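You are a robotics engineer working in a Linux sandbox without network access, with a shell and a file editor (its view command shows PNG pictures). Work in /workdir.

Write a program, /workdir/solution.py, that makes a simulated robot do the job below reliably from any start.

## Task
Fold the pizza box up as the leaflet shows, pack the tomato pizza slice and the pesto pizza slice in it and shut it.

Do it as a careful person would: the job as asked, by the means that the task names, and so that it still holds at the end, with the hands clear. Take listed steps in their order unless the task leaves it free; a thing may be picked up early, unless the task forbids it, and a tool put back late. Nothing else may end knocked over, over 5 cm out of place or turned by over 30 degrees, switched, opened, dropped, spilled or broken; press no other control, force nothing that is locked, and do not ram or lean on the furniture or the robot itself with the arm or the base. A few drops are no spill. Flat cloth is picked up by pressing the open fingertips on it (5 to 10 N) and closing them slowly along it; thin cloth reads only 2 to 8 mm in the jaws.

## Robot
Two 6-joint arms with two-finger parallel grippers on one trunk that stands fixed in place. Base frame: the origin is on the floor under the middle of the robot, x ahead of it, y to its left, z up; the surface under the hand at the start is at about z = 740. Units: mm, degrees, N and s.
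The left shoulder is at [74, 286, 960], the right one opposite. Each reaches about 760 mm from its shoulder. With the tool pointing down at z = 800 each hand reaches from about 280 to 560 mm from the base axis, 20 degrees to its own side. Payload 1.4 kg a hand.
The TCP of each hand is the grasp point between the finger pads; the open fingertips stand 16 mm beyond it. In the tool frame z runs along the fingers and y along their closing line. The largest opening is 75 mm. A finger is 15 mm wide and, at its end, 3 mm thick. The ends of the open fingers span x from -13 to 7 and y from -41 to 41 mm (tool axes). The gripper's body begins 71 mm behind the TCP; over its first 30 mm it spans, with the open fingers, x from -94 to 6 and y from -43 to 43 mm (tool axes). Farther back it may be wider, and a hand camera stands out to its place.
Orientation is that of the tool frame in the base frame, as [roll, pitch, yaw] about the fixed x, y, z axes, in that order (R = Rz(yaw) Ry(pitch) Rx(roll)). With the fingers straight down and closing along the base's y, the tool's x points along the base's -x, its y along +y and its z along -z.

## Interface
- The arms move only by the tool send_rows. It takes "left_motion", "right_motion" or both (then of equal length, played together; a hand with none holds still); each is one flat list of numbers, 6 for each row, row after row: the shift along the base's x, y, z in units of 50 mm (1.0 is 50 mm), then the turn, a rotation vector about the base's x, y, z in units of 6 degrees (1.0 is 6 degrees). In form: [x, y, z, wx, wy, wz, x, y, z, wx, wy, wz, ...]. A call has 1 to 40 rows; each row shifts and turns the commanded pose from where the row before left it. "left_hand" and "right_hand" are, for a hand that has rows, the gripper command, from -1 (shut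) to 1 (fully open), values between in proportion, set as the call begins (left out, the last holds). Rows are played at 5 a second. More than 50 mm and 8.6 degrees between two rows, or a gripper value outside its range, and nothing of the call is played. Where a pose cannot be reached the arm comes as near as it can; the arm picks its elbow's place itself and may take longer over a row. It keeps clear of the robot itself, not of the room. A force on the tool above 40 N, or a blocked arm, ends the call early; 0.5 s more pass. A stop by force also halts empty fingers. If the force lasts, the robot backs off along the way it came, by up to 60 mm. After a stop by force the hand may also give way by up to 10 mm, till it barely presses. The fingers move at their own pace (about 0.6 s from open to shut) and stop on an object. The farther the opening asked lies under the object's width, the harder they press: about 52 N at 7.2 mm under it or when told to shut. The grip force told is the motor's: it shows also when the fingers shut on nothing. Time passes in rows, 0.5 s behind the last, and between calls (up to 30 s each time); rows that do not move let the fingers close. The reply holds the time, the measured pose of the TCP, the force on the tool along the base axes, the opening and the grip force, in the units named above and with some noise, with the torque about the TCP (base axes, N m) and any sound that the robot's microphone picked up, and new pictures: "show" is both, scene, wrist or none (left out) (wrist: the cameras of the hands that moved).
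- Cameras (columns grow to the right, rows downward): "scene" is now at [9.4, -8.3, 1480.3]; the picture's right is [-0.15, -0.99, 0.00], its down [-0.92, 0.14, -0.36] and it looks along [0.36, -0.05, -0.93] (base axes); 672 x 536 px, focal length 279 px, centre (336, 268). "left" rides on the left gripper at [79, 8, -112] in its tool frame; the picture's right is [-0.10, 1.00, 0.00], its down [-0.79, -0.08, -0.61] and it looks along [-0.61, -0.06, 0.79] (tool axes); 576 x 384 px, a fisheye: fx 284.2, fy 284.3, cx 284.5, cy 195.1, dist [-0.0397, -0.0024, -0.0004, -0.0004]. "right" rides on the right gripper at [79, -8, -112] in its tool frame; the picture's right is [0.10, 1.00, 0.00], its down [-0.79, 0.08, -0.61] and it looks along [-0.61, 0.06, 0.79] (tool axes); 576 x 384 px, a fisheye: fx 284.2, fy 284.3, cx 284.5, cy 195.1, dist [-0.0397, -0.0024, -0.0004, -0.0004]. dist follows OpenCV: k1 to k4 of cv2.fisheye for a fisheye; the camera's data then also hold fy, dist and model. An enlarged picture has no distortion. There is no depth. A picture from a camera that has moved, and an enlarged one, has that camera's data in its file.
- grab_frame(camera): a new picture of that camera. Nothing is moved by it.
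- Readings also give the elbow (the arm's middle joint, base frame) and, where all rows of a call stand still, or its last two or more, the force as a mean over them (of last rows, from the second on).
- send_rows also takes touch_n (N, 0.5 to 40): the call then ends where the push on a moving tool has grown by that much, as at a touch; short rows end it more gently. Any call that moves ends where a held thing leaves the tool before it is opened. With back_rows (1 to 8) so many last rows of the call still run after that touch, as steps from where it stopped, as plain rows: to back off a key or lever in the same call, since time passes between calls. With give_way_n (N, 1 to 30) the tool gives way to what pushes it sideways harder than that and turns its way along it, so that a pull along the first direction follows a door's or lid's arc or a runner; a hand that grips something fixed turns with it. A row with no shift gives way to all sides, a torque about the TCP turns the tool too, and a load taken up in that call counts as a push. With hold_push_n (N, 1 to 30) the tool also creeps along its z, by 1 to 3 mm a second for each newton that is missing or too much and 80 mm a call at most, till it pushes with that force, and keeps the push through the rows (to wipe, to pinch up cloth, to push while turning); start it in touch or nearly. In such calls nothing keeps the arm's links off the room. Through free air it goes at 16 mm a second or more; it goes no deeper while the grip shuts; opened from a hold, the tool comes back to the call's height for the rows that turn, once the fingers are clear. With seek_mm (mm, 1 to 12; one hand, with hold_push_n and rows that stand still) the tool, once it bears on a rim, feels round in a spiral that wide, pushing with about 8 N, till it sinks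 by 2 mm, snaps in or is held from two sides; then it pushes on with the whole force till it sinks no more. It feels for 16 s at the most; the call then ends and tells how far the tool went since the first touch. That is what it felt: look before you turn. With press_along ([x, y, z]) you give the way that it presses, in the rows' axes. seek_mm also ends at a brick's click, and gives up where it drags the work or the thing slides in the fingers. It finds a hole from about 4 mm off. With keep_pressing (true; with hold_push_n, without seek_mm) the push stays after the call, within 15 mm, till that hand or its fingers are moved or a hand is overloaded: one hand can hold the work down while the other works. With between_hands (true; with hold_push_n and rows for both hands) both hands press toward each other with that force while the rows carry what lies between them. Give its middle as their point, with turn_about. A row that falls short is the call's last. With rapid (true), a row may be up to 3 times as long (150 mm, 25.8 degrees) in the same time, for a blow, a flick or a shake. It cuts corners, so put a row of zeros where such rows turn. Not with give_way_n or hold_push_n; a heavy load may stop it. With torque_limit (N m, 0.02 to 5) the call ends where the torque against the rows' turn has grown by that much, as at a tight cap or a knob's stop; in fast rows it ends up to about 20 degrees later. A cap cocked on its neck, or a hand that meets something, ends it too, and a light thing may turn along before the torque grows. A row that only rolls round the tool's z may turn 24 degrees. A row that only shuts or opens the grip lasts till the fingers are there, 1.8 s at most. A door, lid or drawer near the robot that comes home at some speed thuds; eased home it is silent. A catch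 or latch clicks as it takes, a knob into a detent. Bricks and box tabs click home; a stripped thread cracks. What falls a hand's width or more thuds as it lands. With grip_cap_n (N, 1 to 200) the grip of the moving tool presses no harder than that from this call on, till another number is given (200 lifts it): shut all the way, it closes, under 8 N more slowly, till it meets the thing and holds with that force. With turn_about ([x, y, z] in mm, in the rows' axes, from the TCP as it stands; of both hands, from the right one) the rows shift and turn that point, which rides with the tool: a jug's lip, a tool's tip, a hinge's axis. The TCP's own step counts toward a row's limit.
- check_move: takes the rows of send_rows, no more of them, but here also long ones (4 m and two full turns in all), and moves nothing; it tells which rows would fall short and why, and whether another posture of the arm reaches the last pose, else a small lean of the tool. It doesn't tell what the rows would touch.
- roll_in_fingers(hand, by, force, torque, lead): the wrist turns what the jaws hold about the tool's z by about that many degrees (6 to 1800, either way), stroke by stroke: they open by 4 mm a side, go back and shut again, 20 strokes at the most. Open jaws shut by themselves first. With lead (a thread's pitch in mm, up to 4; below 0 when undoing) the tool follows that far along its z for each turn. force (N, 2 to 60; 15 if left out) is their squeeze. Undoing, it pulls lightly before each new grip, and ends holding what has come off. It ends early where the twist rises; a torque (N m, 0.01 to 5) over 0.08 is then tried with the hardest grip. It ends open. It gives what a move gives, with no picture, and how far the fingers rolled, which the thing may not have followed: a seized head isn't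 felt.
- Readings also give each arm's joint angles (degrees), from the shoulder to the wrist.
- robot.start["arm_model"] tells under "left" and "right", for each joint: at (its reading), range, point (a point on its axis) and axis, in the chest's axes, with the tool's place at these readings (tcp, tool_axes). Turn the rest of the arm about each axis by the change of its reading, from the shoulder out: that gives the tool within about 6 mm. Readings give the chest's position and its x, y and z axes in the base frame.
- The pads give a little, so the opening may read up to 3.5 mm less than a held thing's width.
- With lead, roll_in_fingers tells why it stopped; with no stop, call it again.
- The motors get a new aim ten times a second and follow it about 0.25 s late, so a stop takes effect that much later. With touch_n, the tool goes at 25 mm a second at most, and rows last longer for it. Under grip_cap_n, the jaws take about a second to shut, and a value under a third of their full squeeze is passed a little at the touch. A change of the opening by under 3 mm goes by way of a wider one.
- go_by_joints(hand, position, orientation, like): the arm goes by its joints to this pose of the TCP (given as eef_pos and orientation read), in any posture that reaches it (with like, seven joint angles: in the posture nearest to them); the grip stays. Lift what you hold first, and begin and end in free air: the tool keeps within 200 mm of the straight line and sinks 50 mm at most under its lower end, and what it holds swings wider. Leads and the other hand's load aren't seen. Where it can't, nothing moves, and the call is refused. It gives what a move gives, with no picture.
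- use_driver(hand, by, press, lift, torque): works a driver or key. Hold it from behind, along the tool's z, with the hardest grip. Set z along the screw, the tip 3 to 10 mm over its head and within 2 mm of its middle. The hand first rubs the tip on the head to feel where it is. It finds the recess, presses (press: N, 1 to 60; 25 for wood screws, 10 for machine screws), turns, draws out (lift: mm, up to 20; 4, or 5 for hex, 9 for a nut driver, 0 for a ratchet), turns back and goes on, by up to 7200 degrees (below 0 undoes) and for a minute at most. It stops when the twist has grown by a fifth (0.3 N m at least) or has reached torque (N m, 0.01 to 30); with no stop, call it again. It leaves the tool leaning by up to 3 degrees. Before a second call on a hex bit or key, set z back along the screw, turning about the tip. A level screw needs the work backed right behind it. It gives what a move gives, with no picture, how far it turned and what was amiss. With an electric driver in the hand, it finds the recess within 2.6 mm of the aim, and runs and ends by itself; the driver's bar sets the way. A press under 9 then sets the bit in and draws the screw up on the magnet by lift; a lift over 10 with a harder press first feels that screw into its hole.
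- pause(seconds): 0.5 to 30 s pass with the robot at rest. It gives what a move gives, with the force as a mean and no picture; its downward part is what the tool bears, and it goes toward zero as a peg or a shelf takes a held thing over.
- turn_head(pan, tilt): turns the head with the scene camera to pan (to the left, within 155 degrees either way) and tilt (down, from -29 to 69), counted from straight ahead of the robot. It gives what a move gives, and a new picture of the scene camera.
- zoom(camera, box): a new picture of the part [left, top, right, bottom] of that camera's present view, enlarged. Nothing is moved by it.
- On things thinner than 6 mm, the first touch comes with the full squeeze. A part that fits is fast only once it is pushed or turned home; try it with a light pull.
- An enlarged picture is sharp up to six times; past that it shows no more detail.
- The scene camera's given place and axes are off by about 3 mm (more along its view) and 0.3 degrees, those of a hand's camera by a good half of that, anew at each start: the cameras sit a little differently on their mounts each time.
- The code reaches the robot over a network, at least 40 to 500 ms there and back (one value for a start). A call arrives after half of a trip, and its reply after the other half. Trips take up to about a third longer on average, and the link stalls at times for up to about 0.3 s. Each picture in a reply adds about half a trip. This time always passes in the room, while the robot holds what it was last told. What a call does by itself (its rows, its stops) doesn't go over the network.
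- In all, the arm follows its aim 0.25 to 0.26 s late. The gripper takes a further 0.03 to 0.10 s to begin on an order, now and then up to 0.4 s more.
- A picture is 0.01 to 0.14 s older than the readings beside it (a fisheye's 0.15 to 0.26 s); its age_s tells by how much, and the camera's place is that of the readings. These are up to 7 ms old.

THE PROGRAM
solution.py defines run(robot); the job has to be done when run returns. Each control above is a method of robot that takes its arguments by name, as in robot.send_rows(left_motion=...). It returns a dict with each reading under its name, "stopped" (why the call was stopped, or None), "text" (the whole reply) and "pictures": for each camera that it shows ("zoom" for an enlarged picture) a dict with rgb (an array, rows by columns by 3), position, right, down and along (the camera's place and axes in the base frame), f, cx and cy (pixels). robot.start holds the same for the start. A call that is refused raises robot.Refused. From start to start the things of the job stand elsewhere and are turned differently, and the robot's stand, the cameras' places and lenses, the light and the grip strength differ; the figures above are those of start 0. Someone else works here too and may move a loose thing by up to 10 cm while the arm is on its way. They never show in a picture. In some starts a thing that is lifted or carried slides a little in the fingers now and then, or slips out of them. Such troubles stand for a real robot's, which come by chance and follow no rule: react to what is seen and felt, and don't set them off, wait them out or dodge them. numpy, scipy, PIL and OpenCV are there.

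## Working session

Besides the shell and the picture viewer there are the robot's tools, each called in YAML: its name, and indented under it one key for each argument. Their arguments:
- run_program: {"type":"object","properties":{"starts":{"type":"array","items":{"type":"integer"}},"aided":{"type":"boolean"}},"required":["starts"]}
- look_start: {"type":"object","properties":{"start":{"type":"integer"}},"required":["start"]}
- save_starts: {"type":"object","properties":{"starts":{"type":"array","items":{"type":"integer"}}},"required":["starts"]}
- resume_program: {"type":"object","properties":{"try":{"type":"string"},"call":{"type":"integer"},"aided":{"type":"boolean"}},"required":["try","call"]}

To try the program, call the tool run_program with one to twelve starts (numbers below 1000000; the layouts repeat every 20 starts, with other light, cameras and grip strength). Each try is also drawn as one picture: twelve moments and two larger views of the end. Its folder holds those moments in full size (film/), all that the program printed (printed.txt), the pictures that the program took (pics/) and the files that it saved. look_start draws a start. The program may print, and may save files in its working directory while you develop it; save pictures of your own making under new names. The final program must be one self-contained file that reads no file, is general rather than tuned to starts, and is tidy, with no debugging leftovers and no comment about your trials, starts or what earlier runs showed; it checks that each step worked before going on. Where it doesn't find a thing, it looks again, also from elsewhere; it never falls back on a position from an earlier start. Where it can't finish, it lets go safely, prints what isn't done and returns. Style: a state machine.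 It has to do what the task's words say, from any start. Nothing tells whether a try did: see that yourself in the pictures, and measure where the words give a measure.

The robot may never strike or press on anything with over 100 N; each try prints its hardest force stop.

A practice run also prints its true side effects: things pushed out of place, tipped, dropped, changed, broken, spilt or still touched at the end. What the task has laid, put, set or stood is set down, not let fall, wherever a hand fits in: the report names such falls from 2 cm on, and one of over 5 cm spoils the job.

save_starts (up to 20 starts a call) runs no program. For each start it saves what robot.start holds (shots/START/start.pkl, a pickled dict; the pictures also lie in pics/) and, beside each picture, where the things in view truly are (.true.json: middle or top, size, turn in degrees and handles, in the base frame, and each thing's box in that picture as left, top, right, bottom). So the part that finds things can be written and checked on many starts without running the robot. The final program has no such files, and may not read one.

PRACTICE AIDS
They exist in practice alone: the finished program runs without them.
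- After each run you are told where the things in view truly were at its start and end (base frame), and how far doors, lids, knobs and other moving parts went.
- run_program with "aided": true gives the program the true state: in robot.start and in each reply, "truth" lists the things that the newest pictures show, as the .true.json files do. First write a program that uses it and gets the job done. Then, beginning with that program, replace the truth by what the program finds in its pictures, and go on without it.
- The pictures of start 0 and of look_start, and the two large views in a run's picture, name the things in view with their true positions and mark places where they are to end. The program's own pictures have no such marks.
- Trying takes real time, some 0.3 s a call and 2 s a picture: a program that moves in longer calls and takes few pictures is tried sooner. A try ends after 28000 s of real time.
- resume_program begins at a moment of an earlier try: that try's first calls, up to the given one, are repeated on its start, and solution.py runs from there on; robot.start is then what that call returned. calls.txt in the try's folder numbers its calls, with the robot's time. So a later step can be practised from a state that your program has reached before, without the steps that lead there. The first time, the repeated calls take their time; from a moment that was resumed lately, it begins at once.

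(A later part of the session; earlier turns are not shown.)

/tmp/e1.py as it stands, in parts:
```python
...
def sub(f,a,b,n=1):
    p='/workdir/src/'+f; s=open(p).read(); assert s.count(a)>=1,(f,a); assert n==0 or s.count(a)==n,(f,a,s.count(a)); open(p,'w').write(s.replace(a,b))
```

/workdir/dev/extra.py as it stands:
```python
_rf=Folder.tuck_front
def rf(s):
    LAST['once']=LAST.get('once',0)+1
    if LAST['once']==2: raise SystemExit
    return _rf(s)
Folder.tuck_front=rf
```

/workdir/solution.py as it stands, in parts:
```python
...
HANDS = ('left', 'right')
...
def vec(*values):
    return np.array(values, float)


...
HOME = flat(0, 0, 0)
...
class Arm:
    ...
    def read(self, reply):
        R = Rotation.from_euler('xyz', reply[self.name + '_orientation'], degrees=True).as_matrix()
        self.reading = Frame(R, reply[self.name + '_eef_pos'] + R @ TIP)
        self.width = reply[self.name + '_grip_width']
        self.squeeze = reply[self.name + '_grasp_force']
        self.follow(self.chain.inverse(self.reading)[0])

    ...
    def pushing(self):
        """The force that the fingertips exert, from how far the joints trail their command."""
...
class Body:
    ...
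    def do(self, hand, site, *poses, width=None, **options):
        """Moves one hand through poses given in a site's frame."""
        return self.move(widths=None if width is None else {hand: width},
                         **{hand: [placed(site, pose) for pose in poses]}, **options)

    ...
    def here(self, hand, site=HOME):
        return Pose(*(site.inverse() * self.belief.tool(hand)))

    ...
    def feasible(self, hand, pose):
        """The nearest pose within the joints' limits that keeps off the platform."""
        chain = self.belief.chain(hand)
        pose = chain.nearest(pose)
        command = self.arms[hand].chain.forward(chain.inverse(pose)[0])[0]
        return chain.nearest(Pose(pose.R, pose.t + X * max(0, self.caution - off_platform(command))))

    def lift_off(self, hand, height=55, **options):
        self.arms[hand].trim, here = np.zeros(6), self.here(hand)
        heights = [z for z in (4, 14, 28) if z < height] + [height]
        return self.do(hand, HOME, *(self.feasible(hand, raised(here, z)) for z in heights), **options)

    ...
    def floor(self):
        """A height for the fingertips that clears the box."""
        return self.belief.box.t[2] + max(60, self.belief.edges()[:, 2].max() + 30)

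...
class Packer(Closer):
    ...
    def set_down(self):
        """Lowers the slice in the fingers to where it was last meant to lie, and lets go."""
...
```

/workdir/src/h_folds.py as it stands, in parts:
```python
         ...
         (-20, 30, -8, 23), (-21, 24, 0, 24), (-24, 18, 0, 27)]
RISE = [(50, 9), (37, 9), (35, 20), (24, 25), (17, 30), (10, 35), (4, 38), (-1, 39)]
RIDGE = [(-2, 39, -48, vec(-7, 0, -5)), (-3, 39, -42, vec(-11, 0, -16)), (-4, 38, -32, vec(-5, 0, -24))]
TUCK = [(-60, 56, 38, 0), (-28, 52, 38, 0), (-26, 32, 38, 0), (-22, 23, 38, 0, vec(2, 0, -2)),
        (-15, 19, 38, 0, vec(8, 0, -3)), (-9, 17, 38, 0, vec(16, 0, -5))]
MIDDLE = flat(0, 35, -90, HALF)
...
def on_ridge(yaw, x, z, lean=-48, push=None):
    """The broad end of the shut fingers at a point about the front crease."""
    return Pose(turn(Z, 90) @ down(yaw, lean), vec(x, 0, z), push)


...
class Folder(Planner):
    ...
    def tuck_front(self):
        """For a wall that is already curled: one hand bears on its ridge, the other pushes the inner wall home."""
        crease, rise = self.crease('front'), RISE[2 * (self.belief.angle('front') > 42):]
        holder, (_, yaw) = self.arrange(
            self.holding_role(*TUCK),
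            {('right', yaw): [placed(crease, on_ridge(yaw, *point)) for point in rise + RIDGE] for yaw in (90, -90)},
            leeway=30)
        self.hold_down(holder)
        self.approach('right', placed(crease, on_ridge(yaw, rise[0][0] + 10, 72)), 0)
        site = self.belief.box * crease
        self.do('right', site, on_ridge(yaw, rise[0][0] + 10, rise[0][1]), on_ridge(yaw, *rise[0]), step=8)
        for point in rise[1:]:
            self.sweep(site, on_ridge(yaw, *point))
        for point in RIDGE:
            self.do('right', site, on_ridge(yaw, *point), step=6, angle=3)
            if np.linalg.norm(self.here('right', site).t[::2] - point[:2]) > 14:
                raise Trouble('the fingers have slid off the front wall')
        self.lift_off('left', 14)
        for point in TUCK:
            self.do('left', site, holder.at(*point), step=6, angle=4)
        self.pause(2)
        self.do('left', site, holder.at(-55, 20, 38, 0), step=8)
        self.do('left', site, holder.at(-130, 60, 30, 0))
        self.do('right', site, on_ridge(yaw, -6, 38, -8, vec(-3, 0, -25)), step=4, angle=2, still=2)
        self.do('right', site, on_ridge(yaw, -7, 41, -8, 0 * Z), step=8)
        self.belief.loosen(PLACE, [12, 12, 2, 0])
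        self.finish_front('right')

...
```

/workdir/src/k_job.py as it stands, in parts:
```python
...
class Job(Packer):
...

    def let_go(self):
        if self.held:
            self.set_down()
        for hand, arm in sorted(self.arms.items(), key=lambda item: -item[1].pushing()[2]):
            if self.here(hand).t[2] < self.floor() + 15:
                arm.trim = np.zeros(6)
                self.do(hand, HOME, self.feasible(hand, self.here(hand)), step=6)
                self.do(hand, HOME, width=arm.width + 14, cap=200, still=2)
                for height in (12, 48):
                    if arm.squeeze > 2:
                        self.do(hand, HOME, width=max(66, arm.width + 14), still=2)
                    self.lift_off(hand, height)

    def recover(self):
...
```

```bash
cd /workdir; grep -n -A3 "^RIDGE\|^TUCK" runs/100_start47/solution.py 2>/dev/null | head -20; python3 - <<'E'
exec(open('/tmp/e1.py').read())
sub('h_folds.py', "(-3, 39, -42, vec(-11, 0, -16)), (-4, 38, -32, vec(-5, 0, -24))]", "(-4, 39, -42, vec(-12, 0, -15)), (-6, 38, -32, vec(-11, 0, -22))]")
sub('h_folds.py', "(-22, 23, 38, 0, vec(2, 0, -2)),\n        (-15, 19, 38, 0, vec(8, 0, -3)), (-9, 17, 38, 0, vec(16, 0, -5))]", "(-22, 21, 38, 0, vec(2, 0, -3)),\n        (-15, 16, 38, 0, vec(8, 0, -5)), (-9, 14, 38, 0, vec(15, 0, -7))]")
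E
cat /tmp/e1.py; python3 mk.py dev lid_edges runs/101_start61/cp_front_wall_383.pkl runs/101_start61/cp_front_wall_503.pkl runs/080_start46/cp_front_wall_254.pkl runs/080_start47/cp_front_wall_298.pkl; grep -n -A3 "^RIDGE" solution.py
```

```text
1259:RIDGE = [(45, 27, -48, None), (28, 33, -48, None), (17, 39, -48, vec(-3, 0, -1)), (7, 41, -48, vec(-5, 0, -2)),
1260-         (-2, 42, -48, vec(-10, 0, -6)), (-5, 41, -42, vec(-11, 0, -16)), (-6, 39, -32, vec(-5, 0, -24))]
1261:TUCK = [(-55, 20, 38, 0), (-24, 19, 38, 0), (-15, 17, 38, 0, vec(8, 0, -2)), (-9, 15, 38, 0, vec(17, 0, -5))]
1262-MIDDLE = flat(0, 35, -90, HALF)
1263-FRONT_GUESSES = [dict(front=front, top=top, inner=inner) for front, top, inner in (
1264-    (90, 78, 100), (53, 43, 16), (52, 55, 64), (34, 80, 98), (25, 15, 5))]
import re
def sub(f,a,b,n=1):
    p='/workdir/src/'+f; s=open(p).read(); assert s.count(a)>=1,(f,a); assert n==0 or s.count(a)==n,(f,a,s.count(a)); open(p,'w').write(s.replace(a,b))
1267:RIDGE = [(-2, 39, -48, vec(-7, 0, -5)), (-4, 39, -42, vec(-12, 0, -15)), (-6, 38, -32, vec(-11, 0, -22))]
1268-TUCK = [(-60, 56, 38, 0), (-28, 52, 38, 0), (-26, 32, 38, 0), (-22, 21, 38, 0, vec(2, 0, -3)),
1269-        (-15, 16, 38, 0, vec(8, 0, -5)), (-9, 14, 38, 0, vec(15, 0, -7))]
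1270-MIDDLE = flat(0, 35, -90, HALF)
```

resume_program:
  try: "101_start61"
  call: 383
  aided: true

```text
start 61: the program ran to its end; ended at 1181 s after 42 calls; force stops 0; side effects: none; picture: runs/104_start61/film.png
truly, at the start (base frame, mm): pizza box middle [470.0, 170.0, 741.0], turned 14.0 degrees; tomato pizza slice middle [509.0, -116.0, 763.0], turned 141.0 degrees; pizza box inside top [470.0, 171.0, 743.0], turned 14.0 degrees; pesto pizza slice middle [442.0, -190.0, 763.0], turned 134.0 degrees; pizza box left lid wing middle [332.0, 350.0, 741.0], turned to 0.0 degrees (shut 90.0, open 0.0); pizza box lid flap middle [399.0, 462.0, 741.0], turned to 0.0 degrees (shut 90.0, open 0.0); pizza box lid middle [421.0, 369.0, 741.0], turned to 0.0 degrees (shut 90.0, open 0.0); pizza box left back ear middle [348.0, 247.0, 741.0], turned to 0.0 degrees (shut 90.0, open 0.0); pizza box right lid wing middle [509.0, 393.0, 741.0], turned to 0.0 degrees (shut 90.0, open 0.0); pizza box back wall middle [445.0, 272.0, 741.0], turned to -0.0 degrees (shut 90.0, open 0.0); beaker ring middle [407.0, -739.0, 748.0], turned -82.0 degrees; pizza box right back ear middle [542.0, 295.0, 741.0], turned to 0.0 degrees (shut 90.0, open 0.0); pizza box left side middle [373.0, 146.0, 741.0], turned to 0.0 degrees (shut 90.0, open 0.0); slim beaker middle [550.0, -690.0, 796.0], turned -90.0 degrees; serving board middle [476.0, -153.0, 746.0], turned 138.0 degrees
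truly, at the end (base frame, mm): pizza box middle [435.0, 213.0, 742.0], turned -20.0 degrees; tomato pizza slice middle [509.0, -116.0, 763.0], turned 141.0 degrees; pizza box inside top [436.0, 215.0, 743.0], turned -20.0 degrees; pesto pizza slice middle [442.0, -190.0, 763.0], turned 134.0 degrees; pizza box left side middle [357.0, 241.0, 760.0], turned to 86.2 degrees (shut 90.0, open 0.0); pizza box left back ear middle [406.0, 313.0, 761.0], turned to 87.1 degrees (shut 90.0, open 0.0); pizza box left front ear middle [350.0, 155.0, 761.0], turned to 88.9 degrees (shut 90.0, open 0.0); pizza box inner wall middle [401.0, 119.0, 783.0], turned to 68.1 degrees (shut 90.0, open 0.0); pizza box back wall middle [471.0, 312.0, 742.0], turned to -0.0 degrees (shut 90.0, open 0.0); pizza box right back ear middle [523.0, 271.0, 762.0], turned to 86.0 degrees (shut 90.0, open 0.0); pizza box front wall middle [400.0, 119.0, 754.0], turned to 41.8 degrees (shut 90.0, open 0.0); pizza box right side middle [513.0, 184.0, 760.0], turned to 83.5 degrees (shut 90.0, open 0.0); pizza box right front ear middle [463.0, 110.0, 762.0], turned to 80.1 degrees (shut 90.0, open 0.0); pizza box left lid wing middle [421.0, 439.0, 742.0], turned to 0.1 degrees (shut 90.0, open 0.0); pizza box lid middle [506.0, 406.0, 741.0], turned to 0.0 degrees (shut 90.0, open 0.0); pizza box right lid wing middle [592.0, 377.0, 742.0], turned to 0.2 degrees (shut 90.0, open 0.0)
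truly, parts that move: pizza box left lid wing turns from 90 (shut) to 0 (open) degrees: 0 at the start, 0 to 0.1 on the way, 0.1 at the end; pizza box lid flap turns from 90 (shut) to 0 (open) degrees: 0 at the start, 0 to 0.1 on the way, 0.1 at the end; pizza box lid turns from 90 (shut) to 0 (open) degrees: 0 at the start, -2.4 to 0.1 on the way, 0 at the end; pizza box left back ear turns from 90 (shut) to 0 (open) degrees: 0 at the start, 0 to 87.2 on the way, 87.1 at the end; pizza box right lid wing turns from 90 (shut) to 0 (open) degrees: 0 at the start, 0 to 0.2 on the way, 0.2 at the end; pizza box back wall turns from 90 (shut) to 0 (open) degrees: -0 at the start, -2.7 to 0.2 on the way, -0 at the end; pizza box right back ear turns from 90 (shut) to 0 (open) degrees: 0 at the start, 0 to 86.1 on the way, 86 at the end; pizza box left side turns from 90 (shut) to 0 (open) degrees: 0 at the start, 0 to 89.4 on the way, 86.2 at the end
front_wall: the tabs have not clicked home
```

```bash
cd /workdir; sh V 104_start61 390 450 front,top,inner | grep -v "let_go\|views\|press_down\|carry" | sed 's/ w0.[0-9] g[0-9]*//g' | sed -n 11,30p
```

```text
400 tuck_front l[-5 37 -3] F[0 1 -16] W19 r[-4 -88 36] F[0 4 -2] W6 T(392,99,0,-20,0) front=91 inner=68 top=38
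401 tuck_front l[-5 37 -3] F[0 1 -16] W19 r[-11 -89 32] F[0 10 -13] W15 T(392,99,0,-20,0) front=92 inner=68 top=38
402 tuck_front l[-5 37 -3] F[0 1 -16] W19 r[-13 -90 31] F[1 10 -21] W23 T(392,99,0,-20,0) front=92 inner=68 top=38
403 tuck_front l[-8 36 7] F[-1 3 5] W1 r[-6 -76 32] F[0 5 -15] W19 T(397,116,0,-19,0) front=91 inner=68 top=38
404 tuck_front l[-2 -30 54] F[-1 3 4] W2 r[-6 -75 33] F[0 5 -15] W14 T(397,116,0,-19,0) front=91 inner=68 top=38
405 tuck_front l[-4 -61 49] F[-1 2 3] W1 r[-6 -75 33] F[0 5 -15] W15 T(397,116,0,-19,0) front=91 inner=68 top=38
406 tuck_front l[-4 -63 41] F[0 -1 -2] W7 r[-6 -75 33] F[0 5 -15] W18 T(397,116,0,-19,0) front=91 inner=71 top=46
407 tuck_front l[-4 -67 39] F[1 -4 -7] W12 r[-6 -75 33] F[0 5 -15] W21 T(397,116,1,-19,0) front=90 inner=73 top=53
408 tuck_front l[-4 -90 37] F[0 -6 -9] W12 r[-12 -91 26] F[0 9 -18] W20 T(394,108,37,-19,25) front=83 inner=67 top=56
409 tuck_front l[-6 -101 24] F[-2 -10 -10] W14 r[-15 -99 15] F[0 6 -13] W17 T(400,126,29,-20,19) front=39 inner=79 top=45
410 tuck_front l[-6 -101 24] F[-2 -9 -9] W12 r[-14 -99 14] F[0 6 -13] W14 T(400,126,29,-20,19) front=38 inner=80 top=45
411 tuck_front l[-4 -40 23] F[-1 4 3] W2 r[-15 -94 5] F[-1 1 -3] W1 T(422,180,1,-20,1) front=21 inner=78 top=45
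412 tuck_front l[-2 41 57] F[-1 3 5] W1 r[-17 -94 5] F[-1 0 -3] W1 T(435,213,1,-20,0) front=42 inner=68 top=38
413 tuck_front l[-2 41 57] F[-1 3 5] W0 r[-16 -95 -3] F[1 0 -8] W9 T(435,213,1,-20,0) front=42 inner=68 top=38
414 tuck_front l[-2 41 57] F[-1 3 5] W0 r[-2 -82 38] F[0 -1 3] W1 T(435,213,1,-20,0) front=42 inner=68 top=38
415 rise l[-2 41 57] F[-1 3 5] W0 r[-3 -81 104] F[0 0 2] W0 T(435,213,1,-20,0) front=42 inner=68 top=38
 LOOK right 92/101 d(-4,-2,-0) front 89/42 fe+ 88/80 inner 100/68 top 78/38
420 travel r[-3 -194 107] F[0 0 2] W1 T(435,213,1,-20,0) front=42 inner=68 top=38
421 travel T(435,213,1,-20,0)
 LOOK scene 268/285 d(-1,3,0)
```

```bash
cd /workdir; sh V 104_start61 384 402 front,top,inner | grep -v "let_go\|views\|press_down\|carry" | sed 's/ w0.[0-9] g[0-9]*//g' | head -20; sh V 100_start47 298 360 front,top,inner | grep  "tuck_front" | sed 's/ w0.[0-9] g[0-9]*//g' | head -20
```

```text
384 travel l[-83 -26 71] w36.0 g0 F[0 1 1] W0 T(389,98,0,0,0) front=52 inner=68 top=38
 LOOK left 85/100 d(-1,3,0) inner 55/68 top 49/38
389 rise l[-85 -26 102] w26.0 g0 F[0 0 2] W0 T(392,99,1,-20,0) front=52 inner=68 top=38
 LOOK left 89/105 d(-2,3,0) inner 55/68 top 50/38
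 ARRANGE ('left', -1, 0), ('right', 90)) at [389.7 102.1 -19.9] 13.5s
390 travel l[-2 35 70] F[-1 1 3] W0 T(392,99,1,-20,0) front=52 inner=68 top=38
 LOOK left 145/161 d(-3,5,-0) front 45/52 inner 53/68 top 56/38
393 travel l[-6 37 -3] F[0 1 -16] W19 r[-3 -132 72] F[0 0 0] W1 T(392,99,0,-20,0) front=52 inner=68 top=38
 LOOK right 89/97 d(-2,5,-0) inner 49/68 top 52/38
394 tuck_front l[-5 37 -3] F[0 1 -16] W18 r[-3 -121 21] F[0 0 -1] W0 T(392,99,0,-20,0) front=52 inner=68 top=38
395 sweep l[-5 37 -3] F[0 1 -16] W20 r[-3 -116 23] F[0 0 -1] W1 T(392,99,0,-20,0) front=52 inner=68 top=38
396 sweep l[-5 37 -3] F[0 1 -16] W20 r[-3 -113 24] F[0 0 0] W0 T(392,99,0,-20,0) front=53 inner=68 top=38
397 sweep l[-5 37 -3] F[0 1 -16] W19 r[-4 -108 27] F[0 0 1] W2 T(392,99,0,-20,0) front=60 inner=68 top=38
398 sweep l[-5 37 -3] F[0 1 -16] W20 r[0 -99 33] F[0 0 1] W2 T(392,99,0,-20,0) front=76 inner=68 top=38
399 sweep l[-5 37 -3] F[0 1 -16] W18 r[-1 -93 37] F[0 1 0] W3 T(392,99,0,-20,0) front=85 inner=68 top=38
400 tuck_front l[-5 37 -3] F[0 1 -16] W19 r[-4 -88 36] F[0 4 -2] W6 T(392,99,0,-20,0) front=91 inner=68 top=38
401 tuck_front l[-5 37 -3] F[0 1 -16] W19 r[-11 -89 32] F[0 10 -13] W15 T(392,99,0,-20,0) front=92 inner=68 top=38
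402 tuck_front l[-5 37 -3] F[0 1 -16] W19 r[-13 -90 31] F[1 10 -21] W23 T(392,99,0,-20,0) front=92 inner=68 top=38
309 tuck_front l[-5 42 -2] F[-3 1 -18] W16 r[-2 -131 28] F[0 0 0] W1 T(345,125,0,0,0) front=52 inner=81 top=16
310 tuck_front l[-5 42 -2] F[-3 1 -18] W17 r[0 -117 33] F[1 2 -3] W3 T(345,125,0,0,0) front=53 inner=81 top=16
311 tuck_front l[-5 42 -2] F[-3 1 -18] W16 r[-1 -102 40] F[0 3 -1] W1 T(345,125,0,0,0) front=72 inner=81 top=18
312 tuck_front l[-5 42 -2] F[-3 1 -18] W17 r[0 -88 47] F[0 4 -2] W2 T(345,125,0,0,0) front=85 inner=81 top=21
313 tuck_front l[-5 42 -2] F[-3 1 -18] W18 r[-5 -78 44] F[0 8 -5] W8 T(345,125,0,0,0) front=91 inner=81 top=40
314 tuck_front l[-5 42 -2] F[-3 1 -18] W18 r[-7 -78 42] F[0 11 -17] W17 T(345,125,0,0,0) front=91 inner=75 top=48
315 tuck_front l[-5 42 -2] F[-3 1 -18] W17 r[-7 -82 37] F[0 4 -24] W23 T(345,125,0,0,0) front=91 inner=71 top=58
316 tuck_front l[-4 44 15] F[0 0 -1] W0 r[-7 -81 38] F[0 4 -25] W24 T(345,125,0,0,0) front=91 inner=71 top=59
317 tuck_front l[-3 -30 22] F[0 -2 -2] W1 r[-7 -81 38] F[0 4 -24] W23 T(345,125,0,0,0) front=91 inner=71 top=59
318 tuck_front l[0 -60 21] F[0 -3 -3] W3 r[-7 -81 38] F[0 4 -24] W22 T(345,125,0,0,0) front=91 inner=73 top=59
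319 tuck_front l[-4 -77 22] F[0 -8 -4] W6 r[-7 -81 38] F[0 4 -25] W24 T(345,125,0,0,0) front=90 inner=97 top=62
320 tuck_front l[-4 -92 22] F[-1 -13 -4] W10 r[-7 -92 37] F[0 6 -26] W27 T(345,120,27,0,18) front=90 inner=109 top=70
321 tuck_front l[-4 -92 21] F[-1 -13 -4] W10 r[-7 -92 37] F[-1 6 -26] W24 T(345,120,27,0,18) front=90 inner=105 top=76
322 tuck_front l[-1 -32 25] F[0 -1 -2] W0 r[-3 -83 40] F[0 4 -24] W22 T(345,125,1,0,0) front=91 inner=100 top=78
323 tuck_front l[2 44 64] F[0 0 -1] W2 r[-3 -83 40] F[0 4 -24] W23 T(345,125,1,0,0) front=91 inner=100 top=78
324 tuck_front l[2 44 65] F[0 0 -1] W0 r[-3 -79 35] F[0 2 -24] W23 T(345,125,1,0,0) front=91 inner=100 top=79
325 tuck_front l[2 44 65] F[0 0 -1] W0 r[-2 -79 42] F[0 0 -1] W1 T(345,125,1,0,0) front=89 inner=100 top=79
```

```bash
cd /workdir; python3 - <<'E'
exec(open('/tmp/e1.py').read())
sub('h_folds.py', "(17, 30), (10, 35), (4, 38), (-1, 39)]", "(17, 31), (10, 37), (4, 41), (-1, 42)]")
sub('h_folds.py', "RIDGE = [(-2, 39, -48, vec(-7, 0, -5)), (-4, 39, -42, vec(-12, 0, -15)), (-6, 38, -32, vec(-11, 0, -22))]", "RIDGE = [(-2, 41, -48, vec(-7, 0, -4)), (-5, 41, -42, vec(-11, 0, -15)), (-6, 39, -32, vec(-8, 0, -23))]")
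E
python3 mk.py dev lid_edges runs/101_start61/cp_front_wall_383.pkl runs/101_start61/cp_front_wall_503.pkl runs/080_start46/cp_front_wall_254.pkl runs/080_start47/cp_front_wall_298.pkl; grep -n -A3 "^RISE" solution.py
```

```text
1266:RISE = [(50, 9), (37, 9), (35, 20), (24, 25), (17, 31), (10, 37), (4, 41), (-1, 42)]
1267-RIDGE = [(-2, 41, -48, vec(-7, 0, -4)), (-5, 41, -42, vec(-11, 0, -15)), (-6, 39, -32, vec(-8, 0, -23))]
1268-TUCK = [(-60, 56, 38, 0), (-28, 52, 38, 0), (-26, 32, 38, 0), (-22, 21, 38, 0, vec(2, 0, -3)),
1269-        (-15, 16, 38, 0, vec(8, 0, -5)), (-9, 14, 38, 0, vec(15, 0, -7))]
```

resume_program:
  try: "101_start61"
  call: 383
  aided: true

```text
start 61: the program ran to its end; ended at 1186 s after 46 calls; force stops 0; side effects: none; picture: runs/105_start61/film.png
truly, at the start (base frame, mm): pizza box middle [470.0, 170.0, 741.0], turned 14.0 degrees; tomato pizza slice middle [509.0, -116.0, 763.0], turned 141.0 degrees; pizza box inside top [470.0, 171.0, 743.0], turned 14.0 degrees; pesto pizza slice middle [442.0, -190.0, 763.0], turned 134.0 degrees; pizza box left lid wing middle [332.0, 350.0, 741.0], turned to 0.0 degrees (shut 90.0, open 0.0); pizza box lid flap middle [399.0, 462.0, 741.0], turned to 0.0 degrees (shut 90.0, open 0.0); pizza box lid middle [421.0, 369.0, 741.0], turned to 0.0 degrees (shut 90.0, open 0.0); pizza box left back ear middle [348.0, 247.0, 741.0], turned to 0.0 degrees (shut 90.0, open 0.0); pizza box right lid wing middle [509.0, 393.0, 741.0], turned to 0.0 degrees (shut 90.0, open 0.0); pizza box back wall middle [445.0, 272.0, 741.0], turned to -0.0 degrees (shut 90.0, open 0.0); beaker ring middle [407.0, -739.0, 748.0], turned -82.0 degrees; pizza box right back ear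 middle [542.0, 295.0, 741.0], turned to 0.0 degrees (shut 90.0, open 0.0); pizza box left side middle [373.0, 146.0, 741.0], turned to 0.0 degrees (shut 90.0, open 0.0); slim beaker middle [550.0, -690.0, 796.0], turned -90.0 degrees; serving board middle [476.0, -153.0, 746.0], turned 138.0 degrees
truly, at the end (base frame, mm): pizza box middle [392.0, 103.0, 741.0], turned -20.0 degrees; tomato pizza slice middle [509.0, -116.0, 763.0], turned 141.0 degrees; pizza box inside top [393.0, 104.0, 743.0], turned -20.0 degrees; pesto pizza slice middle [442.0, -190.0, 763.0], turned 134.0 degrees; pizza box left back ear middle [364.0, 203.0, 761.0], turned to 87.1 degrees (shut 90.0, open 0.0); pizza box left side middle [315.0, 132.0, 760.0], turned to 87.0 degrees (shut 90.0, open 0.0); pizza box inner wall middle [360.0, 17.0, 784.0], turned to 68.1 degrees (shut 90.0, open 0.0); pizza box back wall middle [429.0, 202.0, 741.0], turned to 0.0 degrees (shut 90.0, open 0.0); pizza box left front ear middle [307.0, 45.0, 761.0], turned to 89.3 degrees (shut 90.0, open 0.0); pizza box right back ear middle [480.0, 161.0, 762.0], turned to 86.0 degrees (shut 90.0, open 0.0); pizza box wall top middle [354.0, 1.0, 775.0], turned to 37.7 degrees (shut 90.0, open 0.0); pizza box right side middle [471.0, 74.0, 760.0], turned to 83.5 degrees (shut 90.0, open 0.0); pizza box front wall middle [358.0, 11.0, 756.0], turned to 53.2 degrees (shut 90.0, open 0.0); pizza box right front ear middle [420.0, 3.0, 762.0], turned to 88.6 degrees (shut 90.0, open 0.0); pizza box left lid wing middle [379.0, 329.0, 742.0], turned to 0.1 degrees (shut 90.0, open 0.0); pizza box lid middle [463.0, 295.0, 741.0], turned to -0.0 degrees (shut 90.0, open 0.0)
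truly, parts that move: pizza box left lid wing turns from 90 (shut) to 0 (open) degrees: 0 at the start, 0 to 0.1 on the way, 0.1 at the end; pizza box lid flap turns from 90 (shut) to 0 (open) degrees: 0 at the start, 0 to 0 on the way, 0 at the end; pizza box lid turns from 90 (shut) to 0 (open) degrees: 0 at the start, -0.3 to 0.1 on the way, -0 at the end; pizza box left back ear turns from 90 (shut) to 0 (open) degrees: 0 at the start, 0 to 87.2 on the way, 87.1 at the end; pizza box right lid wing turns from 90 (shut) to 0 (open) degrees: 0 at the start, 0 to 0.2 on the way, 0.2 at the end; pizza box back wall turns from 90 (shut) to 0 (open) degrees: -0 at the start, -1 to 0.2 on the way, 0 at the end; pizza box right back ear turns from 90 (shut) to 0 (open) degrees: 0 at the start, 0 to 86.1 on the way, 86 at the end; pizza box left side turns from 90 (shut) to 0 (open) degrees: 0 at the start, 0 to 89.2 on the way, 87 at the end
front_wall: the front wall has not stayed rolled in
```

```bash
cd /workdir; sh V 105_start61 390 450 front,top,inner | grep  "tuck_front\|sweep" | sed 's/ w0.[0-9] g[0-9]*//g' | head -24
```

```text
394 tuck_front l[-4 37 -3] F[0 1 -16] W19 r[-3 -122 21] F[0 1 -2] W1 T(391,99,0,-20,0) front=52 inner=68 top=38
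395 sweep l[-4 37 -3] F[0 1 -16] W20 r[-4 -118 21] F[0 0 -1] W1 T(391,99,0,-20,0) front=52 inner=68 top=38
396 sweep l[-4 37 -3] F[0 1 -16] W19 r[-3 -115 22] F[0 -1 -1] W1 T(391,99,0,-20,0) front=52 inner=68 top=38
397 sweep l[-4 37 -3] F[0 1 -16] W19 r[-4 -112 25] F[0 0 1] W1 T(391,99,0,-20,0) front=56 inner=68 top=38
398 sweep l[-4 37 -3] F[0 1 -16] W19 r[-2 -102 32] F[0 -1 2] W3 T(391,99,0,-20,0) front=72 inner=68 top=38
399 sweep l[-4 37 -3] F[0 1 -16] W18 r[0 -91 42] F[0 1 1] W1 T(391,99,0,-20,0) front=85 inner=68 top=38
400 tuck_front l[-4 37 -3] F[0 1 -16] W18 r[-1 -81 46] F[0 4 -2] W5 T(391,99,0,-20,0) front=91 inner=68 top=40
401 tuck_front l[-4 37 -3] F[0 1 -16] W18 r[-8 -80 41] F[0 9 -15] W17 T(391,100,0,-20,0) front=92 inner=64 top=47
402 tuck_front l[-4 37 -3] F[0 1 -16] W19 r[-8 -82 38] F[1 7 -22] W23 T(391,100,0,-20,0) front=92 inner=52 top=55
403 tuck_front l[-3 35 7] F[-1 2 4] W2 r[-8 -82 38] F[1 7 -22] W24 T(391,100,0,-20,0) front=92 inner=52 top=56
404 tuck_front l[1 -30 55] F[-1 3 4] W1 r[-8 -82 38] F[1 7 -22] W22 T(391,100,0,-20,0) front=92 inner=52 top=56
405 tuck_front l[-1 -64 51] F[-1 3 3] W1 r[-8 -82 38] F[1 7 -22] W22 T(391,100,0,-20,0) front=92 inner=52 top=56
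406 tuck_front l[-2 -65 36] F[0 1 1] W4 r[-8 -82 38] F[1 7 -22] W24 T(391,100,0,-20,0) front=92 inner=53 top=56
407 tuck_front l[-2 -66 34] F[1 -2 -4] W11 r[-8 -82 38] F[1 7 -22] W25 T(391,100,0,-20,0) front=92 inner=58 top=55
408 tuck_front l[-3 -79 27] F[0 -8 -7] W12 r[-8 -82 38] F[1 7 -22] W24 T(391,100,0,-20,0) front=91 inner=92 top=59
409 tuck_front l[-3 -89 25] F[0 -14 -9] W17 r[-8 -84 38] F[1 8 -23] W24 T(391,100,4,-20,3) front=89 inner=106 top=69
410 tuck_front l[-3 -89 25] F[0 -13 -8] W19 r[-8 -84 38] F[1 8 -23] W25 T(391,100,4,-20,3) front=90 inner=107 top=71
411 tuck_front l[-2 -37 18] F[-1 4 4] W1 r[-7 -82 39] F[1 7 -22] W22 T(391,100,0,-20,0) front=91 inner=109 top=69
412 tuck_front l[0 39 56] F[-1 3 5] W2 r[-7 -82 39] F[1 7 -22] W21 T(391,100,0,-20,0) front=91 inner=108 top=69
413 tuck_front l[0 39 56] F[-1 3 5] W0 r[-4 -81 36] F[1 2 -23] W24 T(391,100,0,-20,0) front=90 inner=107 top=70
414 tuck_front l[0 39 56] F[-1 3 5] W0 r[-2 -84 43] F[0 0 1] W0 T(392,103,0,-20,0) front=61 inner=69 top=41
```

```bash
cd /workdir; python3 - <<'E'
exec(open('/tmp/e1.py').read())
sub('h_folds.py', """        self.do('right', site, on_ridge(yaw, -6, 38, -8, vec(-3, 0, -25)), step=4, angle=2, still=2)
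        self.do('right', site, on_ridge(yaw, -7, 41, -8, 0 * Z), step=8)
""", """        for point in SEAT:
            self.do('right', site, on_ridge(yaw, *point), step=4, angle=2, still=2)
            if self.heard.count('click') > 1:
                break
        self.do('right', site, on_ridge(yaw, -7, 41, -8, 0 * Z), step=8)
""")
sub('h_folds.py', "MIDDLE = flat", "SEAT = [(-7, 38, -8, vec(-5, 0, -25)), (-10, 37, -3, vec(-13, 0, -20)), (-10, 36, -3, vec(-3, 0, -28))]\nMIDDLE = flat")
sub('h_folds.py', "rise + RIDGE]", "rise + RIDGE + SEAT]")
E
python3 mk.py dev lid_edges runs/101_start61/cp_front_wall_383.pkl runs/101_start61/cp_front_wall_503.pkl runs/080_start46/cp_front_wall_254.pkl runs/080_start47/cp_front_wall_298.pkl; grep -n -A3 "^SEAT" solution.py
```

```text
1270:SEAT = [(-7, 38, -8, vec(-5, 0, -25)), (-10, 37, -3, vec(-13, 0, -20)), (-10, 36, -3, vec(-3, 0, -28))]
1271-MIDDLE = flat(0, 35, -90, HALF)
1272-FRONT_GUESSES = [dict(front=front, top=top, inner=inner) for front, top, inner in (
1273-    (90, 78, 100), (53, 43, 16), (52, 55, 64), (34, 80, 98), (25, 15, 5))]
```

resume_program:
  try: "101_start61"
  call: 383
  aided: true

```text
start 61: the program ran to its end; ended at 1174 s after 55 calls; force stops 0; side effects: pizza roll is still touched; picture: runs/106_start61/film.png
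truly, at the start (base frame, mm): pizza box middle [470.0, 170.0, 741.0], turned 14.0 degrees; tomato pizza slice middle [509.0, -116.0, 763.0], turned 141.0 degrees; pizza box inside top [470.0, 171.0, 743.0], turned 14.0 degrees; pesto pizza slice middle [442.0, -190.0, 763.0], turned 134.0 degrees; pizza box left lid wing middle [332.0, 350.0, 741.0], turned to 0.0 degrees (shut 90.0, open 0.0); pizza box lid flap middle [399.0, 462.0, 741.0], turned to 0.0 degrees (shut 90.0, open 0.0); pizza box lid middle [421.0, 369.0, 741.0], turned to 0.0 degrees (shut 90.0, open 0.0); pizza box left back ear middle [348.0, 247.0, 741.0], turned to 0.0 degrees (shut 90.0, open 0.0); pizza box right lid wing middle [509.0, 393.0, 741.0], turned to 0.0 degrees (shut 90.0, open 0.0); pizza box back wall middle [445.0, 272.0, 741.0], turned to -0.0 degrees (shut 90.0, open 0.0); beaker ring middle [407.0, -739.0, 748.0], turned -82.0 degrees; pizza box right back ear middle [542.0, 295.0, 741.0], turned to 0.0 degrees (shut 90.0, open 0.0); pizza box left side middle [373.0, 146.0, 741.0], turned to 0.0 degrees (shut 90.0, open 0.0); slim beaker middle [550.0, -690.0, 796.0], turned -90.0 degrees; serving board middle [476.0, -153.0, 746.0], turned 138.0 degrees
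truly, at the end (base frame, mm): pizza box middle [416.0, 160.0, 741.0], turned -19.0 degrees; tomato pizza slice middle [509.0, -116.0, 763.0], turned 141.0 degrees; pizza box inside top [416.0, 162.0, 743.0], turned -19.0 degrees; pesto pizza slice middle [442.0, -190.0, 763.0], turned 134.0 degrees; pizza box wall top middle [389.0, 82.0, 779.0], turned to 73.0 degrees (shut 90.0, open 0.0); pizza box inner wall middle [394.0, 96.0, 766.0], turned to 67.5 degrees (shut 90.0, open 0.0); pizza box front wall middle [388.0, 78.0, 760.0], turned to 90.9 degrees (shut 90.0, open 0.0); pizza box left front ear middle [333.0, 102.0, 761.0], turned to 93.7 degrees (shut 90.0, open 0.0); pizza box right front ear middle [447.0, 64.0, 761.0], turned to 94.6 degrees (shut 90.0, open 0.0); pizza box left back ear middle [385.0, 260.0, 761.0], turned to 87.1 degrees (shut 90.0, open 0.0); pizza box left side middle [338.0, 186.0, 760.0], turned to 87.1 degrees (shut 90.0, open 0.0); pizza box right back ear middle [501.0, 221.0, 761.0], turned to 86.0 degrees (shut 90.0, open 0.0); pizza box back wall middle [449.0, 260.0, 741.0], turned to -0.0 degrees (shut 90.0, open 0.0); pizza box right side middle [494.0, 134.0, 760.0], turned to 86.8 degrees (shut 90.0, open 0.0); pizza box lid middle [481.0, 355.0, 741.0], turned to 0.0 degrees (shut 90.0, open 0.0); pizza box left lid wing middle [396.0, 386.0, 742.0], turned to 0.1 degrees (shut 90.0, open 0.0)
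truly, parts that move: pizza box left lid wing turns from 90 (shut) to 0 (open) degrees: 0 at the start, 0 to 0.1 on the way, 0.1 at the end; pizza box lid flap turns from 90 (shut) to 0 (open) degrees: 0 at the start, 0 to 0 on the way, 0 at the end; pizza box lid turns from 90 (shut) to 0 (open) degrees: 0 at the start, -0.2 to 0.1 on the way, 0 at the end; pizza box left back ear turns from 90 (shut) to 0 (open) degrees: 0 at the start, 0 to 87.2 on the way, 87.1 at the end; pizza box right lid wing turns from 90 (shut) to 0 (open) degrees: 0 at the start, 0 to 0 on the way, 0 at the end; pizza box back wall turns from 90 (shut) to 0 (open) degrees: -0 at the start, -0.5 to 0.2 on the way, -0 at the end; pizza box right back ear turns from 90 (shut) to 0 (open) degrees: 0 at the start, 0 to 86.1 on the way, 86 at the end; pizza box left side turns from 90 (shut) to 0 (open) degrees: 0 at the start, 0 to 89.4 on the way, 87.1 at the end
front_wall: the arm fell short of a pose
recover: the arm fell short of a pose
recover: the arm fell short of a pose
recover: the arm fell short of a pose
recover: the arm fell short of a pose
recover: the arm fell short of a pose
recover: the arm fell short of a pose
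Not done: the front wall is not rolled in with its tabs home; the wings and the flap of the lid are not folded; the back wall is not up; the slices are not both packed; the lid is not shut.
give_up: the arm fell short of a pose
```

```bash
cd /workdir; sh V 106_start61 390 450 front,top,inner | grep  "tuck_front\|sweep" | sed 's/ w0.[0-9] g[0-9]*//g' | head -26
```

```text
394 tuck_front l[-5 38 -3] F[0 1 -16] W19 r[-3 -121 22] F[0 0 -1] W1 T(391,100,0,-20,0) front=52 inner=68 top=38
395 sweep l[-5 38 -3] F[0 1 -16] W19 r[-3 -114 23] F[0 -1 0] W0 T(391,100,0,-20,0) front=52 inner=68 top=38
396 sweep l[-5 38 -3] F[0 1 -16] W19 r[-4 -113 24] F[0 -2 2] W2 T(391,100,0,-20,0) front=52 inner=68 top=38
397 sweep l[-5 38 -3] F[0 1 -16] W19 r[-2 -107 31] F[0 -1 2] W1 T(391,100,0,-20,0) front=63 inner=68 top=38
398 sweep l[-5 38 -3] F[0 1 -16] W19 r[0 -94 41] F[0 -1 2] W1 T(391,100,0,-20,0) front=76 inner=68 top=38
399 sweep l[-5 38 -3] F[0 1 -16] W18 r[1 -88 46] F[0 1 1] W2 T(391,100,0,-20,0) front=80 inner=68 top=38
400 tuck_front l[-5 38 -3] F[0 1 -16] W19 r[0 -76 48] F[0 3 -1] W3 T(391,100,0,-20,0) front=91 inner=68 top=38
401 tuck_front l[-5 38 -3] F[0 1 -16] W18 r[-6 -76 42] F[0 6 -11] W14 T(391,100,0,-20,0) front=91 inner=66 top=54
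402 tuck_front l[-5 38 -3] F[0 1 -16] W18 r[-6 -78 38] F[0 6 -20] W20 T(391,100,0,-20,0) front=91 inner=60 top=59
403 tuck_front l[-5 38 7] F[-1 2 5] W0 r[-6 -77 38] F[0 6 -20] W22 T(391,100,0,-20,0) front=91 inner=59 top=60
404 tuck_front l[0 -30 56] F[-1 2 3] W0 r[-6 -77 38] F[0 6 -20] W19 T(391,100,0,-20,0) front=91 inner=59 top=61
405 tuck_front l[-1 -63 52] F[-1 2 3] W2 r[-6 -77 38] F[0 6 -20] W19 T(391,100,0,-20,0) front=91 inner=59 top=61
406 tuck_front l[-2 -65 33] F[-1 1 1] W2 r[-6 -77 38] F[0 6 -20] W21 T(391,100,0,-20,0) front=91 inner=61 top=61
407 tuck_front l[-3 -67 28] F[0 -1 -3] W6 r[-6 -77 38] F[0 6 -20] W21 T(391,100,0,-20,0) front=91 inner=75 top=61
408 tuck_front l[-4 -80 25] F[0 -7 -7] W10 r[-6 -77 38] F[0 6 -20] W23 T(391,100,0,-20,0) front=90 inner=93 top=66
409 tuck_front l[-5 -86 23] F[0 -15 -9] W20 r[-6 -77 38] F[0 6 -20] W21 T(391,100,1,-20,0) front=89 inner=101 top=72
410 tuck_front l[-4 -86 24] F[0 -15 -9] W21 r[-6 -77 38] F[0 6 -20] W22 T(391,100,1,-20,0) front=89 inner=101 top=72
411 tuck_front l[-1 -37 21] F[-1 4 4] W0 r[-6 -77 38] F[0 5 -20] W19 T(391,100,0,-20,0) front=90 inner=103 top=70
412 tuck_front l[-1 39 57] F[-1 3 4] W0 r[-6 -77 38] F[0 5 -20] W19 T(391,100,0,-20,0) front=91 inner=103 top=69
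413 tuck_front l[-1 39 57] F[-1 3 4] W1 r[-4 -75 34] F[0 4 -22] W23 T(391,101,0,-20,0) front=91 inner=101 top=70
414 tuck_front l[-1 41 56] F[-1 2 4] W0 r[-1 -9 35] F[0 6 -12] W13 T(416,160,0,-19,0) front=91 inner=68 top=73
415 tuck_front l[-1 42 57] F[-1 2 4] W0 r[3 -12 34] F[1 -2 -20] W14 T(416,160,0,-19,0) front=91 inner=68 top=74
```

```bash
cd /workdir; python3 - <<'E'
exec(open('/tmp/e1.py').read())
sub('h_folds.py', """        for point in SEAT:
            self.do('right', site, on_ridge(yaw, *point), step=4, angle=2, still=2)
            if self.heard.count('click') > 1:
                break
""", """        self.do('right', site, on_ridge(yaw, -6, 38, -8, vec(-3, 0, -25)), step=4, angle=2, still=2)
""")
sub('h_folds.py', "SEAT = [(-7, 38, -8, vec(-5, 0, -25)), (-10, 37, -3, vec(-13, 0, -20)), (-10, 36, -3, vec(-3, 0, -28))]\n", "")
sub('h_folds.py', "rise + RIDGE + SEAT]", "rise + RIDGE]")
E
ls runs/106_start61; tail -15 runs/106_start61/calls.txt | cut -c1-400; sh L 106_start61 413 430 | cut -c1-330 | head -40
```

```text
calls.txt
calltimes.txt
cp_front_wall_383.pkl
film
film.png
log.txt
look_384.pkl
look_389.pkl
look_390.pkl
look_393.pkl
pics
printed.txt
solution.py
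verb.txt
424 1159.0 s send_rows
425 1160.0 s send_rows
426 1161.0 s send_rows
427 1162.4 s send_rows
428 1163.4 s send_rows
429 1164.2 s send_rows
430 1165.2 s send_rows
431 1166.7 s send_rows
432 1167.5 s send_rows
433 1168.5 s send_rows
434 1169.9 s send_rows
435 1170.7 s send_rows
436 1171.5 s send_rows
437 1172.7 s send_rows
438 1173.5 s send_rows
 NOTE 415 right hand out of reach, approached as far as the arm can: row 10 (row 10: the arm would meet the other arm; short by 3.0 mm and 1.0 degrees
415 TROUBLE in front_wall [front_wall:2013, rf:2180, tuck_front:1555] the arm fell short of a pose
 NOTE 418 left hand out of reach, approached as far as the arm can: row 2 (row 2: the arm would meet the other arm; short by 8.0 mm and 0.0 degrees)
418 TROUBLE in recover [recover:1966, let_go:1962, lift_off:1030] the arm fell short of a pose
 NOTE 422 left hand out of reach, approached as far as the arm can: row 2 (row 2: the arm would meet the other arm; short by 5.0 mm and 0.0 degrees)
422 TROUBLE in recover [recover:1966, let_go:1962, lift_off:1030] the arm fell short of a pose
 NOTE 425 left hand out of reach, approached as far as the arm can: row 2 (row 2: the arm would meet the other arm; short by 10.0 mm and 1.0 degrees)
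425 TROUBLE in recover [recover:1966, let_go:1962, lift_off:1030] the arm fell short of a pose
 NOTE 429 left hand out of reach, approached as far as the arm can: row 1 (row 1: the arm would meet the other arm; short by 5.0 mm and 2.0 degrees)
429 TROUBLE in recover [recover:1966, let_go:1962, lift_off:1030] the arm fell short of a pose
```

```bash
cd /workdir; rm dev/extra.py; python3 - <<'E'
exec(open('/tmp/e1.py').read())
sub('k_job.py', """    def let_go(self):
        if self.held:
            self.set_down()
        for hand, arm in sorted(self.arms.items(), key=lambda item: -item[1].pushing()[2]):
            if self.here(hand).t[2] < self.floor() + 15:
                arm.trim = np.zeros(6)
                self.do(hand, HOME, self.feasible(hand, self.here(hand)), step=6)
                self.do(hand, HOME, width=arm.width + 14, cap=200, still=2)
                for height in (12, 48):
                    if arm.squeeze > 2:
                        self.do(hand, HOME, width=max(66, arm.width + 14), still=2)
                    self.lift_off(hand, height)
""", """    def withdraw(self, hand):
        arm = self.arms[hand]
        if self.here(hand).t[2] < self.floor() + 15:
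            arm.trim = np.zeros(6)
            self.do(hand, HOME, self.feasible(hand, self.here(hand)), step=6)
            self.do(hand, HOME, width=arm.width + 14, cap=200, still=2)
            for height in (12, 48):
                if arm.squeeze > 2:
                    self.do(hand, HOME, width=max(66, arm.width + 14), still=2)
                self.lift_off(hand, height)

    def let_go(self):
        \"\"\"Frees both hands, the one that presses harder last unless it is in the other's way.\"\"\"
        if self.held:
            self.set_down()
        first, last = sorted(HANDS, key=lambda hand: -self.arms[hand].pushing()[2])
        try:
            self.withdraw(first)
        except Trouble:
            self.withdraw(last)
            last = first
        self.withdraw(last)
""")
E
cat mk.py; python3 mk.py final; awk 'length>120' solution.py | head; python3 -m pyflakes solution.py 2>&1 | head; cd t; cat smoke.py | head -60; timeout 500 python3 smoke.py 6 2>&1 | tail -20
```

```text
import sys,glob,base64,pickle,zlib,os,re
# mk.py final | mk.py dev [stop_at] [checkpoint files...]
s=''.join(open(f).read().strip('\n')+'\n\n\n' for f in sorted(glob.glob('src/*.py')))
if sys.argv[1]!='final':
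    cps=[(re.search(r'cp_(.*)_\d+',f).group(1),pickle.load(open(f,'rb'))) for f in sys.argv[3:]]
    cp=base64.b64encode(zlib.compress(pickle.dumps(cps))) if cps else None
    s+='STOP_AT=%r\nCHECKPOINT=%r\n'%(sys.argv[2] if len(sys.argv)>2 else None,cp)+open('dev/dbg.py').read()+open('dev/trace.py').read()
    if os.path.exists('dev/extra.py'): s+=open('dev/extra.py').read()
open('solution.py','w').write(s.rstrip()+'\n')
compile(s,'solution.py','exec')
python3.13: No module named pyflakes
# runs solution.py against a purely kinematic stand-in, to catch Python errors
import sys,os,pickle,time
import numpy as np
from scipy.spatial.transform import Rotation as Ro
os.makedirs('/tmp/smoke',exist_ok=True); os.chdir('/tmp/smoke')
G={}; exec(compile(open('/workdir/solution.py').read(),'solution.py','exec'),G)
class Refused(Exception): pass
class R:
    Refused=Refused
    def __init__(s,k): s.start=pickle.load(open('/workdir/shots/%d/start.pkl'%k,'rb')); s.s=dict(s.start); s.n=0; s.rng=np.random.default_rng(k); s.s.pop('truth',None)
    def rep(s,stop=None): s.n+=1; return dict(s.s,stopped=stop,text='heard: click',pictures=dict(s.start['pictures'],zoom=s.start['pictures']['scene']),time_s=s.n)
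    def send_rows(s,**k):
        for h in('left','right'):
            if h+'_hand' in k: s.s[h+'_grip_width']=max(50 if any(f.function=='pick' for f in __import__('inspect').stack(0)) else 2,(k[h+'_hand']+1)*37.5)
            for r in np.reshape(k.get(h+'_motion',[]),(-1,6)):
                assert np.linalg.norm(r[:3])<=1.001 and np.linalg.norm(r[3:])*6<8.6,r
                s.s[h+'_eef_pos']=np.array(s.s[h+'_eef_pos'])+r[:3]*50
                s.s[h+'_orientation']=(Ro.from_rotvec(r[3:]*6,degrees=True)*Ro.from_euler('xyz',s.s[h+'_orientation'],degrees=True)).as_euler('xyz',degrees=True)
        return s.rep('in row 1: force' if s.rng.random()<FAIL else None)
    def __getattr__(s,n): return lambda **k:s.rep()
FAIL=float(os.environ.get('FAIL',0)); B=G['Belief']; fit=B.fit; settle=B.settle
def f(s,name,pic,start=None,reaches=None):
    if s.room is None: return fit(s,name,pic,start,reaches or G['FAR'])
    P=s.P.copy(); P[:18,:18]=np.eye(18); P[:18,18:]=0; P[18:,:18]=0; x=s.x.copy(); x[4+G['CREASES'].index('top')]+=1.5*(x[4+G['CREASES'].index('top')]<20)*('front ear+' in s.finished)
    return G['Fit'](x,P,np.arange(99),np.random.random(99)>(0.25 if np.random.random()<FAIL*5 else 0),np.ones(99,bool))
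B.fit=f; B.settle=lambda s,n,p,f:f; B.mismatch=lambda *a:0; B.search=(lambda o:lambda s,n,p,*a:o(s,n,p,*a) if s.room is None else s.x.copy())(B.search)
G['Arm'].pushing=lambda s:np.array([.1,0,-3.])
def fs(kind,pic,cam,guess,radius,**k): return G['flat'](450,-150-100*(kind=='pesto'),30,752) if radius>300 else guess
G['find_slice']=fs
for k in sys.argv[1:]:
    t=time.time(); r=R(int(k)); G['run'](r); print('start',k,'calls',r.n,'%.0fs'%(time.time()-t))
    if os.path.exists('log.txt') and '_log' in G: os.system("grep -a '==' log.txt | awk '{printf \"%s:%s \",$1,$3}'; echo")
start 6 calls 452 6s
```

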